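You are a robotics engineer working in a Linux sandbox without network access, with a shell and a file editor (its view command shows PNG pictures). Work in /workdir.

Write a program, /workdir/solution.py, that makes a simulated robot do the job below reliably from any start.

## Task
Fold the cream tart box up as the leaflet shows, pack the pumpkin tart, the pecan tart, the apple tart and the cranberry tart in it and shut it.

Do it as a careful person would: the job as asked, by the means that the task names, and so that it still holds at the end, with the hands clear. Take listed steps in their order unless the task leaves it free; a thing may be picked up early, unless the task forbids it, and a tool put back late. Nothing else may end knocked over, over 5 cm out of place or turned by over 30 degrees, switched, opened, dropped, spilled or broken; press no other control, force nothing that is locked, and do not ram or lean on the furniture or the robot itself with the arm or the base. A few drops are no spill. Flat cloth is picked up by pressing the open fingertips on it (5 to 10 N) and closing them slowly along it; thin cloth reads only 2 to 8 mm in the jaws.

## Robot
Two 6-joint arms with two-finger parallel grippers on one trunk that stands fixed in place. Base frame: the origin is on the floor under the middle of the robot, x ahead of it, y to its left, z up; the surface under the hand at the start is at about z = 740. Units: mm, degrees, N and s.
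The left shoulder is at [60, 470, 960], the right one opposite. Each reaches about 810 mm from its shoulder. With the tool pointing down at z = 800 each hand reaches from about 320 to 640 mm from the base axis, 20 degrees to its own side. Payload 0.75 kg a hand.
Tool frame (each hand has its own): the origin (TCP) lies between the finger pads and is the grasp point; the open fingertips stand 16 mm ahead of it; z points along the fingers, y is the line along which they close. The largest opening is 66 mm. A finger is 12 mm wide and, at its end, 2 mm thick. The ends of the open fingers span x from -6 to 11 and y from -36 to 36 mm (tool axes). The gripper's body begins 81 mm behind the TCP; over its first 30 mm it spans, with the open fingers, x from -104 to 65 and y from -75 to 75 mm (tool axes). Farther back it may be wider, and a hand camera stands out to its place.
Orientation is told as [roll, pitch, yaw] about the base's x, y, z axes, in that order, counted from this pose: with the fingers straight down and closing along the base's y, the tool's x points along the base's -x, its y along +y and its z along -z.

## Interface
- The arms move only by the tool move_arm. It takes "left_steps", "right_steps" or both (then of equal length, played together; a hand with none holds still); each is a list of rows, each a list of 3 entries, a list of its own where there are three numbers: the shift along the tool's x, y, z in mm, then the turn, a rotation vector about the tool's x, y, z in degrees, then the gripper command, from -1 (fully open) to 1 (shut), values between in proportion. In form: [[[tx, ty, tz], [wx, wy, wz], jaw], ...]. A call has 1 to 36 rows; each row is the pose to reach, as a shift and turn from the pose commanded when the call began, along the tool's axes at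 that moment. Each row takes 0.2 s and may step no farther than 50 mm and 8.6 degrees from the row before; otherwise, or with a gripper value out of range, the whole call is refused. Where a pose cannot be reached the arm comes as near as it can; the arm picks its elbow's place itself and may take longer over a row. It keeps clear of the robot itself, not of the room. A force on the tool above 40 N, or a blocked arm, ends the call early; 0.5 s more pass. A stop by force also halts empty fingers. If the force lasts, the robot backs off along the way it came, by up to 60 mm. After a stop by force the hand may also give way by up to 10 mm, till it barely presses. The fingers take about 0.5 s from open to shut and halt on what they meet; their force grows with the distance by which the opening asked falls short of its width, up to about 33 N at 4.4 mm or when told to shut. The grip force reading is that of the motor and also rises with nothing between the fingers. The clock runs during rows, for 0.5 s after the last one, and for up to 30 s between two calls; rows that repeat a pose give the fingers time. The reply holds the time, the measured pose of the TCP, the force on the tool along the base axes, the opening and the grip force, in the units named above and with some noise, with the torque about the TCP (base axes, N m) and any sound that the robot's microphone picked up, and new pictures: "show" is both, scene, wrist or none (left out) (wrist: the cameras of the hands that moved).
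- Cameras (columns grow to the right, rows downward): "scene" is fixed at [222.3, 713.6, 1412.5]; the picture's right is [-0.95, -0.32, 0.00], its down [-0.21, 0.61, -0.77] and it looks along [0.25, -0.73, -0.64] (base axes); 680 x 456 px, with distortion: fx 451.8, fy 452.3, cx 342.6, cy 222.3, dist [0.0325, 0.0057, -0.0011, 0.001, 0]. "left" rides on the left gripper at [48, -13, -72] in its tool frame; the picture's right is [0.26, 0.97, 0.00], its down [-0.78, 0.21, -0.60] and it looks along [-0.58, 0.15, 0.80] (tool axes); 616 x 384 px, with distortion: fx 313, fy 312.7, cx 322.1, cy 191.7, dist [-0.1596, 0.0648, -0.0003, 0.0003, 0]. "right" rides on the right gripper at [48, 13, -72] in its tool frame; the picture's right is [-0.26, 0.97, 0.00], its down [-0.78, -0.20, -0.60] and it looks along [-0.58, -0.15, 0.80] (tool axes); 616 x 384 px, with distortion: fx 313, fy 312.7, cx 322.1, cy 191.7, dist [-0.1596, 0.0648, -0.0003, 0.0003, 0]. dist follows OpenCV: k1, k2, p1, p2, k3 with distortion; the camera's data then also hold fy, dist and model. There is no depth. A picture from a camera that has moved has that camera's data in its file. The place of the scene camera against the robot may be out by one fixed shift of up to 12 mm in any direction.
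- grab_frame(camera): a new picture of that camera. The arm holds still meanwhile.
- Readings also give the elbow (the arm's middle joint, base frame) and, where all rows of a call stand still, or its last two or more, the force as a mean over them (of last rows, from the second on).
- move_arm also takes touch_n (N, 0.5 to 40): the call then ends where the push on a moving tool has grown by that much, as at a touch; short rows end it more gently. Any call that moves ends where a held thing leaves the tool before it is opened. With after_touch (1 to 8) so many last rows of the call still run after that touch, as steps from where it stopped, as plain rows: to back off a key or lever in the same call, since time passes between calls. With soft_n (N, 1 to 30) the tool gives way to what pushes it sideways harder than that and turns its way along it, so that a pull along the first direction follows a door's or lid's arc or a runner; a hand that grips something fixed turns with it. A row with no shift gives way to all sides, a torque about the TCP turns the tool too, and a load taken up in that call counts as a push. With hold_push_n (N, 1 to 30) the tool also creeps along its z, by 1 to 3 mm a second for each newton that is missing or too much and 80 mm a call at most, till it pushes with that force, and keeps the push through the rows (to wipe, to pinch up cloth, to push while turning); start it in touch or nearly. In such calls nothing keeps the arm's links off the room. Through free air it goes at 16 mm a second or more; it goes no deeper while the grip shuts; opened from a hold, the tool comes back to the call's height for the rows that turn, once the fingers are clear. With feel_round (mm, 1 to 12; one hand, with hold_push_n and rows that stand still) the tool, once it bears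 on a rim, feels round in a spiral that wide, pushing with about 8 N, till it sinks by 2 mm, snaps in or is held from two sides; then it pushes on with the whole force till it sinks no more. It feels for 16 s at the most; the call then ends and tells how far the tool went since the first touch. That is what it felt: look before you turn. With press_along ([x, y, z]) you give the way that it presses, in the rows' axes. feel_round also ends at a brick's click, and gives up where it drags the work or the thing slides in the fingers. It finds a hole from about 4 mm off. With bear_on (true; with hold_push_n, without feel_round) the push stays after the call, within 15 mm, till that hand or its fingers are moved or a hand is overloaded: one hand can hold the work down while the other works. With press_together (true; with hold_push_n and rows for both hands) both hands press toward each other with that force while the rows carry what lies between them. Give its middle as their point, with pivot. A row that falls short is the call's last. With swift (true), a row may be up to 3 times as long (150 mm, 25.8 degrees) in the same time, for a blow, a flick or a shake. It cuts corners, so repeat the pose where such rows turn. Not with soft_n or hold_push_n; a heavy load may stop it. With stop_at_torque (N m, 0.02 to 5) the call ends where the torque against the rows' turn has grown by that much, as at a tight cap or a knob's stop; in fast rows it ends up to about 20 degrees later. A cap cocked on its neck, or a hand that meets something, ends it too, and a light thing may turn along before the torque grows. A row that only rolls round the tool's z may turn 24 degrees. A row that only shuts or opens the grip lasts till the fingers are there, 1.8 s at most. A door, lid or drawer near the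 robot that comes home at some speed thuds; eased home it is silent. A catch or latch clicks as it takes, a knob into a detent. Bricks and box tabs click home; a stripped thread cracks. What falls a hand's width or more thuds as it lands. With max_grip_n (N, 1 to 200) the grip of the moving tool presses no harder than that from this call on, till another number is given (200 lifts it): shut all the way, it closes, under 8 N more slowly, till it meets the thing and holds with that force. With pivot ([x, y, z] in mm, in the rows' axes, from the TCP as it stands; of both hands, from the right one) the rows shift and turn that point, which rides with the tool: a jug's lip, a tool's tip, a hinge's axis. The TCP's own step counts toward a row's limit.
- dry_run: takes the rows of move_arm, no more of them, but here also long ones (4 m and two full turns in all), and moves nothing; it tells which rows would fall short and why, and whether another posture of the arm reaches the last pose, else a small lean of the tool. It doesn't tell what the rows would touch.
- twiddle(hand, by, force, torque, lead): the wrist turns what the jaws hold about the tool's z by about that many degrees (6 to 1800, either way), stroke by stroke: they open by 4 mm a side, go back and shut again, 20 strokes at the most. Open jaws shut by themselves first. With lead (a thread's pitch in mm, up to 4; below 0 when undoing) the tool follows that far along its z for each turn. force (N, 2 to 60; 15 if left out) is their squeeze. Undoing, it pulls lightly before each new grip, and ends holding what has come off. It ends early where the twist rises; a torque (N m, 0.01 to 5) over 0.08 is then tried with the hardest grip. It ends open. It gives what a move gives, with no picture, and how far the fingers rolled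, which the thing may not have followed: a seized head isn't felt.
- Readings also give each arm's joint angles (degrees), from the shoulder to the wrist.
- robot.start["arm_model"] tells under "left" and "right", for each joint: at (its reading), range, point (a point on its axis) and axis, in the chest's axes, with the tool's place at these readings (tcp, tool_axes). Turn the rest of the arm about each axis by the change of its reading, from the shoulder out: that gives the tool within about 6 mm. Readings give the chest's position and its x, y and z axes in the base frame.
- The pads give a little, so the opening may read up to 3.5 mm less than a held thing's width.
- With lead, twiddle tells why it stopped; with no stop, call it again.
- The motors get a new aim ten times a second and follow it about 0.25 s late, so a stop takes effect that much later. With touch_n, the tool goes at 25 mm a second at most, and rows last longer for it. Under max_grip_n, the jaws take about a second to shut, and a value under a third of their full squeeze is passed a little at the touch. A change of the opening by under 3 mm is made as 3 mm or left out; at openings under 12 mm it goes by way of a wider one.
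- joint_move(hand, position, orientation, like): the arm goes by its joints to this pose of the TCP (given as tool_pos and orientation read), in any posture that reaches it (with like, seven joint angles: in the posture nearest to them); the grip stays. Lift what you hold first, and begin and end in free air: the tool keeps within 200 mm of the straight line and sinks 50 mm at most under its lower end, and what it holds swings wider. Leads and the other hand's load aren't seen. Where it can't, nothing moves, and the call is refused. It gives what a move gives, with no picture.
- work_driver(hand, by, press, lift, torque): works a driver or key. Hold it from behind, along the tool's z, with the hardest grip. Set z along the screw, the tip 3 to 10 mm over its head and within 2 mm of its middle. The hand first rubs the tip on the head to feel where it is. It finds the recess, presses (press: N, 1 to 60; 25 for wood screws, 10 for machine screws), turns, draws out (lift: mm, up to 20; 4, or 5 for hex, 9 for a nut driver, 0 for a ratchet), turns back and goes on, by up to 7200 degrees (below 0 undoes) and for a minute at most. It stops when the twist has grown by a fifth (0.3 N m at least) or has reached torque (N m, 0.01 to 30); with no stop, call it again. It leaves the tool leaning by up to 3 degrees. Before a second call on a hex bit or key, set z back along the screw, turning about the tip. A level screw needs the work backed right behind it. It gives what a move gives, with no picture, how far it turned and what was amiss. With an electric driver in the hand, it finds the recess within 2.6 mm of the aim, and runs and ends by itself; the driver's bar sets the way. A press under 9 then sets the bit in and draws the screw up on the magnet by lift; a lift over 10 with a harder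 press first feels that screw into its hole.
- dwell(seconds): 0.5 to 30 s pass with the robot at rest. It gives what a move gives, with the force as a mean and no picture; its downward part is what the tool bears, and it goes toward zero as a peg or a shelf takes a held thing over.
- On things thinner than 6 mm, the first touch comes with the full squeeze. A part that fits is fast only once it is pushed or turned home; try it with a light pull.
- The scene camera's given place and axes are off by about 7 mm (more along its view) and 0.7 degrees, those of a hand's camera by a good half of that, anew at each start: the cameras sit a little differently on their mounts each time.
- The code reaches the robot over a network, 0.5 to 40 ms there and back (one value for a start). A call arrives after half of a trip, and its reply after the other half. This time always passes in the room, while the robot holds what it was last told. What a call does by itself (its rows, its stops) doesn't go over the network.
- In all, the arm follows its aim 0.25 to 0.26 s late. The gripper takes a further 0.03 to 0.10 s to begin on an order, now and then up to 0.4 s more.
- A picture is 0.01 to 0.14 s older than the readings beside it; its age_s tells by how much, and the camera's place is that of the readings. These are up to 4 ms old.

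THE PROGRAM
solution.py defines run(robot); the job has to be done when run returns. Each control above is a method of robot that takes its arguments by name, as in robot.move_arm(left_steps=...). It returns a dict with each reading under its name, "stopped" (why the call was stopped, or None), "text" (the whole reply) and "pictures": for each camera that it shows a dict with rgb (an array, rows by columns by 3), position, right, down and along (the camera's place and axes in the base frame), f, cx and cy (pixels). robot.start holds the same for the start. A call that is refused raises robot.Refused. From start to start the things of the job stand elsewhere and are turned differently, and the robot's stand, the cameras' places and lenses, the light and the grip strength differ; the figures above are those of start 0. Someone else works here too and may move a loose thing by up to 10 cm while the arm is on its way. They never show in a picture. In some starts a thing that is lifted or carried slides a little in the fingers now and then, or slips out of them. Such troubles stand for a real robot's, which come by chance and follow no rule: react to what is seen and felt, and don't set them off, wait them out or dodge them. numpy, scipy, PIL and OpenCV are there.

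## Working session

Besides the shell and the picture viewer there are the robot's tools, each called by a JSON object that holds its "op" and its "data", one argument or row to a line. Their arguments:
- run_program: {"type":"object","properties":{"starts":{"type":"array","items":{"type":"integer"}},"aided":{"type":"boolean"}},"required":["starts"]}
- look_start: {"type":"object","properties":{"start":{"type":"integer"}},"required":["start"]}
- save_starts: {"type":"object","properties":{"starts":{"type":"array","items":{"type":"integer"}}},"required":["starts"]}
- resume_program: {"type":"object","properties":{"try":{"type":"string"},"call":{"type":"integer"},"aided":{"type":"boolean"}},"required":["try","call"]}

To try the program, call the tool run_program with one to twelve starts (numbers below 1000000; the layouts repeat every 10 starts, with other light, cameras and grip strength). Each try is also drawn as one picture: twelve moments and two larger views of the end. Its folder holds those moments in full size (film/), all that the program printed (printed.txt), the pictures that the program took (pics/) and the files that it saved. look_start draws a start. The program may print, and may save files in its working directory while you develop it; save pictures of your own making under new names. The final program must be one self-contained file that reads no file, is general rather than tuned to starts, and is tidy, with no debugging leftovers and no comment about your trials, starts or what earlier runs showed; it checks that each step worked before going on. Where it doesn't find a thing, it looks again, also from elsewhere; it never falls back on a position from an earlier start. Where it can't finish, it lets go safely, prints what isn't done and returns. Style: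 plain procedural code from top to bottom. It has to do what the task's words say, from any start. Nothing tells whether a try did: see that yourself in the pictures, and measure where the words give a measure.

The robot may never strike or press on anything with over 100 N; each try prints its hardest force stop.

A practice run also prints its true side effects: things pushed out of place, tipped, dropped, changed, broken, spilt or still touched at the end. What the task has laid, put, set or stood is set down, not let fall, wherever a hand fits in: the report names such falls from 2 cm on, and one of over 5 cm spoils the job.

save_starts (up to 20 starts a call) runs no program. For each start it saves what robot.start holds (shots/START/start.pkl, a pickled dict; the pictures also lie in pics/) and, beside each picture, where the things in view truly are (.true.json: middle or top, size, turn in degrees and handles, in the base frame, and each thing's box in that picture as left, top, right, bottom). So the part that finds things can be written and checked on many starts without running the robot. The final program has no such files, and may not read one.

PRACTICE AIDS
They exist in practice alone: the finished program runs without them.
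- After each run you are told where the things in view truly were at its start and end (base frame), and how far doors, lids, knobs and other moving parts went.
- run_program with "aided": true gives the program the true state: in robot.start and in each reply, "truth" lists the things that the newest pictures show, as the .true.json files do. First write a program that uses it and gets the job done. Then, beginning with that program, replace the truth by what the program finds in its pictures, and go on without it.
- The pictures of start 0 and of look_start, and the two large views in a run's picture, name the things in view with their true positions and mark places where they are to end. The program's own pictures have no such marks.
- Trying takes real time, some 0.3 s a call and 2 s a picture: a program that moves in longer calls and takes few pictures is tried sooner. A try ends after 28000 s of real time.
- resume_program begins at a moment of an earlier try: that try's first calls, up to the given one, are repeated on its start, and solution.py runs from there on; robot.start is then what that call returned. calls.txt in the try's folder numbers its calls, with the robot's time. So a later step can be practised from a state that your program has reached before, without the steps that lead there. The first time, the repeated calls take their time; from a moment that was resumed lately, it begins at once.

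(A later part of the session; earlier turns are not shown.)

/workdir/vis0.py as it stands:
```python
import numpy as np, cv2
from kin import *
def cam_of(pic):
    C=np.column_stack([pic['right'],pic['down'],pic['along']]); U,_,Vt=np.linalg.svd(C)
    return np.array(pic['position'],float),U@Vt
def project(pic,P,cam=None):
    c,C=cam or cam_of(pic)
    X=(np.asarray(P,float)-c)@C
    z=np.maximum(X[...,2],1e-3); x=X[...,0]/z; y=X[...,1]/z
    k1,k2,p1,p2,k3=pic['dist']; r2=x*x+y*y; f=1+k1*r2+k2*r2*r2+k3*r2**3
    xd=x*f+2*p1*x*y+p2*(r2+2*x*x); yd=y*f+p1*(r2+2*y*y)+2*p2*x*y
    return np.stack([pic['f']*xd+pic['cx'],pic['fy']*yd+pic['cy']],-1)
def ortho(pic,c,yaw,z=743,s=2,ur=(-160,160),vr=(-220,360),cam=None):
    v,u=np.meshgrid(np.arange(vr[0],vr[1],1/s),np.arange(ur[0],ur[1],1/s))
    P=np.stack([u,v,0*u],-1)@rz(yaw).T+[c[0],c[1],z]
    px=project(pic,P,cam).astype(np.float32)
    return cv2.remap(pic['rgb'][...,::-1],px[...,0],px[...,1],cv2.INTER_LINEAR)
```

```bash
cd /workdir; ls; wc -l *.py; cat solution.py; cat geo.py
```

```text
__pycache__
fit0.pkl
fit0.py
fit1.pkl
fit1.py
fit2.py
fit3.py
fit4.py
geo.py
kin.py
lib0.py
lib1.py
lib2.py
lib3.py
lib4.py
m.py
mont.py
o.sh
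off.py
pics
q.py
runs
shots
solution.py
start0
t1.py
t2.py
t3.py
t4.py
t5.py
top.py
v
vis0.py
   95 fit0.py
   21 fit1.py
   37 fit2.py
   58 fit3.py
   45 fit4.py
   58 geo.py
   44 kin.py
   29 lib0.py
   62 lib1.py
  123 lib2.py
  156 lib3.py
  375 lib4.py
   12 m.py
   15 mont.py
    4 off.py
   11 q.py
    7 solution.py
   16 t1.py
   14 t2.py
    8 t3.py
   13 t4.py
    9 t5.py
   27 top.py
   17 vis0.py
 1256 total
import sys; sys.path.insert(0,'/workdir')
from lib4 import *
@guard
def run(robot):
    start(robot,('058_start0',250)); say('start'); st.held=h='right'; st.ang['right back ear']=88
    for n in WINGS: see(); clamp_fold(*plan_wing(n,140)); grab('scene')
    see(); clamp_fold(*plan_flap(120)); grab('scene'); say('')
import numpy as np
from kin import *
TABLE=740.; Z=np.array([0,0,1.])
def _panels():
    P={'floor':(None,(0,0),(0,1),[(-81.5,-81.5),(81.5,-81.5),(81.5,81.5),(-81.5,81.5)])}
    sym=lambda pts:pts+[(-u,v) for u,v in pts[::-1]]
    P['front wall']=('floor',(0,-81.5),(0,-1),sym([(82.7,-81.5),(82.7,-132.5)]))
    P['wall top']=('front wall',(0,-132.5),(0,-1),sym([(78.5,-132.5),(78.5,-138.7)]))
    P['inner wall']=('wall top',(0,-138.7),(0,-1),sym([(78.5,-138.7),(75.6,-187.2)]))
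    P['back wall']=('floor',(0,81.5),(0,1),sym([(81.4,81.5),(81.4,134)]))
    P['lid']=('back wall',(0,134),(0,1),sym([(77.7,134),(77.7,286)]))
    P['lid flap']=('lid',(0,286),(0,1),sym([(72.5,286),(60.5,328.9)]))
    for s,n in ((-1,'left'),(1,'right')):
        P[n+' side']=('floor',(s*81.5,0),(s,0),[(s*81.5,-78),(s*132.2,-78),(s*132.2,78),(s*81.5,78)])
        for t,m in ((-1,'front'),(1,'back')):
            P[f'{n} {m} ear']=(n+' side',(s*107,t*78),(0,t),[(s*u,t*v) for u,v in ((84.5,78),(130.3,78),(130.3,117.1),(120.3,137.2),(84.5,137.2))])
        P[n+' lid wing']=('lid',(s*77.7,215),(s,0),[(s*u,v) for u,v in ((77.7,139.5),(85.8,141.6),(94.9,147.6),(106.3,161.2),(119.8,186.2),(119.9,262.7),(77.7,279.4))])
    return {k:(p,np.array([*h,0.]),np.array([*o,0.]),np.array([(u,v,0.) for u,v in poly])) for k,(p,h,o,poly) in P.items()}
PANELS=_panels()
def turn(axis,deg):
    x,y,z=axis; K=np.array([[0,-z,y],[z,0,-x],[-y,x,0]]); a=np.radians(deg)
    return np.eye(3)+np.sin(a)*K+(1-np.cos(a))*K@K
def fold(box,ang):
    """rigid map (R,t) from flat blank coordinates to the world for every panel; box=(x,y,yaw)"""
    T={}
    for n,(par,h,o,poly) in PANELS.items():
        if par is None: T[n]=(rz(box[2]),np.array([box[0],box[1],TABLE+1.5])); continue
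        R,t=T[par]; Q=turn(np.cross(o,Z),ang.get(n,0.)); T[n]=(R@Q,t+R@(h-Q@h))
    return T
def solid(R,t,lo,hi):
    lo,hi=np.array(lo,float),np.array(hi,float); return R,t+R@((lo+hi)/2),(hi-lo)/2
def panel_solids(T,skip=()):
    return [solid(*T[n],poly.min(0)-1.5*Z,poly.max(0)+1.5*Z) for n,(_,_,_,poly) in PANELS.items() if n not in skip]
def gap(P,solids):
    if not solids: return 1e3
    R,c,h=(np.array(a) for a in zip(*solids))
    d=np.abs(np.einsum('sij,spi->spj',R,P[None]-c[:,None]))-h[:,None]
    return (np.linalg.norm(np.maximum(d,0),axis=2)+np.minimum(d.max(2),0)).min()
PARTS=[((-20,-76,-97),(20,76,-71)),((-32,-36,-200),(32,36,-95)),((-112,-22,-135),(-20,22,-88))]
def parts(h):
    s=SG[h]; return PARTS+[((20,s*13-22,-100),(65,s*13+22,-68))]
def _shell(lo,hi,step=22):
    g=[np.linspace(a,b,int(np.ceil((b-a)/step))+1) for a,b in zip(lo,hi)]
    P=np.stack(np.meshgrid(*g),-1).reshape(-1,3)
    return P[((P==lo)|(P==hi)).sum(1)>=2]
BODY={h:np.vstack([_shell(*b) for b in parts(h)]) for h in SH}
DEPTH=np.array([0,2,4,7,10,14,18,23,28,34,40,50,60,72,85.])
def finger(w,side):
    d=DEPTH; e=np.minimum(d,45); xs=(-3-.31*e,8+.22*e)
    return np.vstack([np.column_stack([x,side*y,16-d]) for x,y in ((xs[0],w/2+0*d),(xs[1],w/2+0*d),(xs[0],w/2+2+.38*e),(xs[1],w/2+2+.38*e))])
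def fingers(w): return np.vstack([finger(w,1),finger(w,-1)])
def hand_solids(h,p,R,w):
    S=[solid(R,p,*b) for b in parts(h)]
    for s in (-1,1):
        for d0,d1 in ((0,15),(15,35),(35,87)):
            e=min(d1,45); ys=sorted((s*w/2,s*(w/2+2+.38*e))); S.append(solid(R,p,(-3-.31*e,ys[0],16-d1),(8+.22*e,ys[1],16-d0)))
    return S
PLATFORM=solid(np.eye(3),np.zeros(3),(-300,-900,795),(190,900,832))
```

```bash
cd /workdir; cat lib3.py; cat kin.py
```

```text
import numpy as np, cv2, time, json, pickle, os, sys
from kin import *
from vis0 import *
np.set_printoptions(suppress=True,precision=1,linewidth=170)
class S: pass
st = S()
HANDS=('left','right')
CAL={'left':(np.array([-0.3,0.51,-0.59,-0.22,-1.99,5.39]),np.array([-11.48,-0.34,-0.51])),
     'right':(np.array([0.21,0,-0.21,0.17,-2.29,4.14]),np.array([-7.45,-1.01,0.22]))}
CO=np.array([.65,.125,.14,.4,.3,.5])
FR=np.array([.12,.70,.37,.1,.27,.1])
def frames(h,q):
    s=SG[h]; A0=rz(s*q[0]); A=A0@ry(q[1]); e=SH[h]+A@[60,0,300]; B=A@ry(q[2]); w=e+B@[0,0,L2]
    B2=B@rz(s*q[3]); B3=B2@ry(q[4]); R=B3@rz(s*q[5])
    ax=np.array([[0,0,s],A0[:,1],A0[:,1],s*B[:,2],B2[:,1],s*R[:,2]]); pt=np.array([SH[h],SH[h],e,w,w,w])
    return ax,pt,e,w,R
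def grav(h,q):
    ax,pt,e,w,R=frames(h,q); g=np.array([0,0,-9.81e-3])
    ms=[((SH[h]+e)/2+(e-SH[h])*.15,.8,2),((e+w)/2,.75,3),(w+R@[-8,0,80],.8,6)]
    return np.array([sum(np.dot(ax[j],np.cross(c-pt[j],m*g)) for c,m,k in ms if j<k) for j in range(6)])
def droop(h,q,tau=0):
    G=grav(h,q)
    return np.array([0,.137,.11,1.,.4,0])*G+[0,.18,0,0,0,0], np.array([.12,.17,0,.15,.25,.2])+np.array([0,.092,.13,0,0,0])*np.abs(G-tau)
def sag(h,q): return droop(h,q)[0]
def qmeas(h,r=None):
    r=r or st.last; q=q6(r[h+'_joint angles']); return q
def true(h,r=None):
    p,R=fk(h,qmeas(h,r)+CAL[h][0]); return p+CAL[h][1],R
def qof(h,p,R,near=None):
    q=ik(h,np.asarray(p)-CAL[h][1],R,near); 
    return None if q is None else q-CAL[h][0]
def init(robot,state=None):
    sys.stdout=open('out.txt','w',buffering=1)
    st.robot=robot; st.last=robot.start; st.log=[]; st.ncall=0
    st.bias={h:np.zeros(6) for h in HANDS}; st.s={h:np.zeros(6) for h in HANDS}
    st.des={h:true(h) for h in HANDS}; st.qd={h:qmeas(h) for h in HANDS}
    st.cmd={h:fk(h,qmeas(h)-sag(h,qmeas(h))) for h in HANDS}
    st.force={h:np.zeros(3) for h in HANDS}; st.jaw={h:-1. for h in HANDS}; st.box=(np.array([425,19.3,740.]),13.2)
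    if state:
        run,n=state; d=[d for d in pickle.load(open(f'/workdir/runs/{run}/log.pkl','rb')) if d['n']==n][-1]
        for k,v in d['st'].items(): setattr(st,k,v)
        st.ncall=n
    rec(robot.start,'start')
def sync(h,p,R,near=None):
    q=qof(h,p,R,near); s=np.sign(q-qmeas(h)); pc,Rc=fk(h,q-sag(h,q)+droop(h,q)[1]*s)
    r=st.last=st.robot.joint_move(hand=h,position=pc.tolist(),orientation=ori_of(Rc).tolist(),like=np.insert(q,2,0).tolist()); st.ncall+=1
    st.cmd[h]=(pc,Rc); st.des[h]=(np.array(p,float),R); st.qd[h]=q; st.s[h]=s; st.force[h]=np.zeros(3); rec(r,'sync')
    if np.abs(qmeas(h)-q).max()>2 or r['stopped']: print('  !! sync off',h,q,qmeas(h),r['stopped'])
def ang(Ra,Rb): return np.degrees(Rot.from_matrix(Ra.T@Rb).magnitude())
def lerp(a,b,t):
    return (a[0]+(b[0]-a[0])*t, a[1]@Rot.from_rotvec(Rot.from_matrix(a[1].T@b[1]).as_rotvec()*t).as_matrix(), a[2]+(b[2]-a[2])*t, a[3]+(b[3]-a[3])*t)
def torque(h,q,F):
    ax,pt,e,w,R=frames(h,q); return np.cross(ax,w+R[:,2]*(L3+16)-pt)@F/1000
def play(paths, step=25., turn=6., show=None, hold=0, tag='', fstep=4., press=None, **kw):
    cur={h:st.des[h]+(st.jaw[h],st.force[h]) for h in paths}
    rows={h:[] for h in paths}
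    for i in range(max(len(p) for p in paths.values())):
        nxt={}
        for h in paths:
            w=(tuple(paths[h][i]) if i<len(paths[h]) else ())+(None,)*4
            nxt[h]=tuple(c if v is None else np.array(v,float) for v,c in zip(w,cur[h]))
        n=max(1,*[int(np.ceil(max(np.linalg.norm(nxt[h][0]-cur[h][0])/step, ang(nxt[h][1],cur[h][1])/turn,np.linalg.norm(nxt[h][3]-cur[h][3])/fstep)-1e-6)) for h in paths])
        for h in paths: rows[h]+= [lerp(cur[h],nxt[h],k/n) for k in range(1,n+1)]
        cur=nxt
    cmds={}
    for h in paths:
        rows[h]+=[rows[h][-1]]*hold; cmds[h]=[]; qp=st.qd[h]; s=st.s[h]; vp=qp+CO*torque(h,qp,st.force[h])
        for p,R,j,F in rows[h]:
            q=qof(h,p,R,qp)
            if q is None or (q<LO).any() or (q>HI).any(): raise RuntimeError(f'unreachable {tag} {h} {p} {reach(h,p,R)} {q}')
            if np.abs(q-qp).max()>25: print('  fast joint',tag,h,q,qp)
            tau=torque(h,q,F); v=q+CO*tau; s=np.clip(s+(v-vp)/.12,-1,1); s=np.where((np.abs(tau)>1.5)&(F[2]<-10),np.sign(tau),s); qp=q; vp=v; sg,fr=droop(h,q,tau)
            cmds[h].append(fk(h,v-sg+fr*s)+(float(j),q,s))
    N=len(rows[h])
    for a in range(0,N,36):
        args={}
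        for h in paths:
            p0,Rc=st.cmd[h]
            args[h+'_steps']=[[(Rc.T@(p-p0)).tolist(), Rot.from_matrix(Rc.T@R).as_rotvec(degrees=True).tolist(), float(np.clip(j,-1,1))] for p,R,j,q,s in cmds[h][a:a+36]]
        if press: args.update(hold_push_n=press,press_along=(Rc.T@[0,0,-1.]).tolist())
        if show and a+36>=N: args['show']=show
        r=st.last=st.robot.move_arm(**args,**kw); st.ncall+=1
        short=[l for l in r['text'].split('\n') if 'out of reach' in l or 'sound' in l.lower() or 'heard' in l]
        for h in paths:
            k=min(a+36,N)-1; p,R,j,q,s=cmds[h][k]; st.cmd[h]=(p,R); st.jaw[h]=j; st.qd[h]=q; st.s[h]=s; st.des[h]=rows[h][k][:2]; st.force[h]=rows[h][k][3]
            if r['stopped'] or any('out of reach' in l for l in short): st.cmd[h]=fk(h,qmeas(h)-sag(h,qmeas(h))); st.des[h]=true(h); st.qd[h]=qmeas(h); st.s[h]=0*s; st.force[h]=np.zeros(3)
        rec(r,tag)
        if r['stopped'] or short: print('  !!',tag,r['stopped'],short)
        if r['stopped'] and 'held thing left' in r['stopped']:
            import re
            k=a+int(re.search(r'row (\d+)',r['stopped']).group(1))-1
            return play({h:rows[h][k:] for h in paths},step,turn,show,0,tag,100,press,**kw)
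        if r['stopped'] or any('out of reach' in l for l in short):
            if 'touch_n' not in kw: raise RuntimeError('stopped')
            break
    return r
def rec(r,tag=''):
    import copy
    d=dict(r); d['tag']=tag; d['n']=st.ncall
    d['st']=copy.deepcopy({k:getattr(st,k) for k in ('cmd','des','qd','s','jaw','bias','box','force')})
    d['state']={k:st.last[k] for k in st.last if k.startswith(('left_','right_'))}
    st.log.append(d)
def save(): pickle.dump(st.log,open('log.pkl','wb'))
def go(h,p=None,R=None,jaw=None,F=None,**kw): return play({h:[(p,R,jaw,F)]},**kw)
def grab(c,tag=''):
    r=st.robot.grab_frame(camera=c); st.ncall+=1; rec(r,tag); return r
def B(*p): return st.box[0]+rz(st.box[1])@np.array(p if len(p)==3 else p[0],float)
def D(*p): return rz(st.box[1])@np.array(p if len(p)==3 else p[0],float)
def inB(P): return (np.asarray(P)-st.box[0])@rz(st.box[1])
def jaw_of(w): return 1-2*w/66.
def at(P,R,local,jaw=None,F=None): return (np.asarray(P)-R@np.asarray(local,float),R,jaw,F)
def lowtip(R,y):
    """tool-frame corner of the finger at y that is lowest"""
    c=[np.array([x,y+np.sign(y)*dy,16.]) for x in (-3,8) for dy in (0,2)] if y else [np.array([x,dy,16.]) for x in (-3,8) for dy in (-2,2)]
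    return min(c,key=lambda c:(R@c)[2])
def angles(r=None):
    r=r or st.last; t=r.get('truth') or []
    sh=lambda n:''.join(w[0] for w in n.split()[3:]).upper()
    b=[x for x in t if x['name']=='cream tart box']
    return ' '.join(sorted(f"{sh(x['name'])}={x['now']:.1f}" for x in t if 'now' in x and abs(x['now'])>.45))+(f" box {b[0]['centre']} y{b[0]['yaw']:.0f} t{b[0]['tilt']}" if b else '')
def rep(h,local,tag='',box=False):
    p,R=true(h); pd,Rd=st.des[h]; f=lambda v:','.join(f'{x:.1f}' for x in v)
    a=angles()
    print(st.ncall,tag,h[0],f(inB(p+R@local)),'e',f((p+R@local-pd-Rd@local)@rz(st.box[1])),'F',','.join(f'{x:.0f}' for x in np.array(st.last[h+'_force'])@rz(st.box[1])),a if box else a.split(' box')[0])
def boxtruth():
    b=[x for x in st.last['truth'] if x['name']=='cream tart box'][0]
    st.box=(np.array(b['centre'][:2]+[740.]),b['yaw'])
def guard(f):
    def run(robot):
        try: f(robot)
        except Exception:
            import traceback; traceback.print_exc(file=sys.stdout)
        save()
    return run
def hinge(n):
    a=[x['now'] for x in st.last['truth'] if x['name']=='cream tart box '+n]
    return a[0] if a else None
def dwell(t):
    st.last=st.robot.dwell(seconds=t); st.ncall+=1; rec(st.last,'dwell')
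def cs(a): return np.cos(np.radians(a)),np.sin(np.radians(a))
def want(ok,msg=''):
    if not ok: raise RuntimeError('failed '+msg)

def resync(h,d=(0,0,0)): sync(h,st.des[h][0]+d,st.des[h][1],st.qd[h])
def drag(h,Rb,pt,goal,yaw,N=5,jaw=-1):
    """Rb: tool axes in box frame"""
    for it in range(4):
        boxtruth(); R=lambda:rz(st.box[1])@Rb; c=lowtip(R(),0); c[1]=0
        if np.linalg.norm(st.box[0][:2]-goal)<3 and abs(st.box[1]-yaw)<1.5: break
        w=at(B(*pt,40),R(),c,jaw)
        if it==0: sync(h,*w[:2])
        play({h:[w,at(B(*pt,12),R(),c,jaw)]}); play({h:[at(B(*pt,3),R(),c)]},step=5,hold=6,press=N)
        p0=B(*pt,3); st.box=(np.array([*goal,740.]),yaw); F=unit(B(*pt,3)-p0)*N*.8
        play({h:[(None,None,None,F),at(B(*pt,3),R(),c,None,F)]},step=6,turn=2,hold=1,press=N); rep(h,c,'drag',True)
        play({h:[(None,None,None,[0,0,0]),at(B(*pt,40),R(),c)]}); resync(h); rep(h,c,'up',True)
    boxtruth()
import numpy as np
from scipy.spatial.transform import Rotation as Rot
R0 = np.diag([-1., 1., -1.])
def rot_of(o): return Rot.from_euler('xyz', o, degrees=True).as_matrix() @ R0
def ori_of(R): return Rot.from_matrix(R @ R0.T).as_euler('xyz', degrees=True)
def rx(a): a=np.radians(a); c,s=np.cos(a),np.sin(a); return np.array([[1,0,0],[0,c,-s],[0,s,c]])
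def ry(a): a=np.radians(a); c,s=np.cos(a),np.sin(a); return np.array([[c,0,s],[0,1,0],[-s,0,c]])
def rz(a): a=np.radians(a); c,s=np.cos(a),np.sin(a); return np.array([[c,-s,0],[s,c,0],[0,0,1]])
def unit(v): v=np.asarray(v,float); return v/np.linalg.norm(v)
SH={'left':np.array([60,470,960.]),'right':np.array([60,-470,960.])}
SG={'left':-1,'right':1}
L1,L2,L3,BEND=np.hypot(300,60),300.,199.8,np.degrees(np.arctan2(60,300))
LO=np.array([-175,-104,2,-175,-105,-175.]); HI=np.array([175,70,178,175,126,175.])
def q6(q7): return np.delete(np.asarray(q7,float),2)
def fk(h,q,full=False):
    s=SG[h]
    A=rz(s*q[0])@ry(q[1]); e=SH[h]+A@[60,0,300]
    B=A@ry(q[2]); w=e+B@[0,0,L2]
    R=B@rz(s*q[3])@ry(q[4])@rz(s*q[5])
    p=w+R[:,2]*L3
    return (p,R,e,w) if full else (p,R)
def ik(h,p,R,near=None):
    s=SG[h]; w=np.asarray(p)-R[:,2]*L3-SH[h]
    r=np.hypot(w[0],w[1]); d=np.linalg.norm(w)
    c=(d*d-L1*L1-L2*L2)/(2*L1*L2)
    if abs(c)>1: return None
    el=np.degrees(np.arccos(c))
    a=np.degrees(np.arctan2(r,w[2])-np.arctan2(L2*np.sin(np.radians(el)),L1+L2*c))
    q1=s*np.degrees(np.arctan2(w[1],w[0])); q2=a-BEND; q3=el+BEND
    M=(rz(s*q1)@ry(q2+q3)).T@R
    q5=np.degrees(np.arccos(np.clip(M[2,2],-1,1)))
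    q4=s*np.degrees(np.arctan2(M[1,2],M[0,2])); q7=s*np.degrees(np.arctan2(M[2,1],-M[2,0]))
    A=np.array([q1,q2,q3,q4,q5,q7])
    if near is not None:
        wrap=lambda x:(x+180)%360-180
        Bq=np.array([q1,q2,q3,wrap(q4+180),-q5,wrap(q7+180)])
        if np.abs(Bq-near).sum()<np.abs(A-near).sum(): return Bq
    return A
def reach(h,p,R): return np.linalg.norm(np.asarray(p)-R[:,2]*L3-SH[h])
def tool(z,x=None,y=None):
    z=unit(z)
    if x is not None:
        x=unit(x-z*np.dot(x,z)); return np.column_stack([x,np.cross(z,x),z])
    y=unit(y-z*np.dot(y,z)); return np.column_stack([np.cross(y,z),y,z])
```

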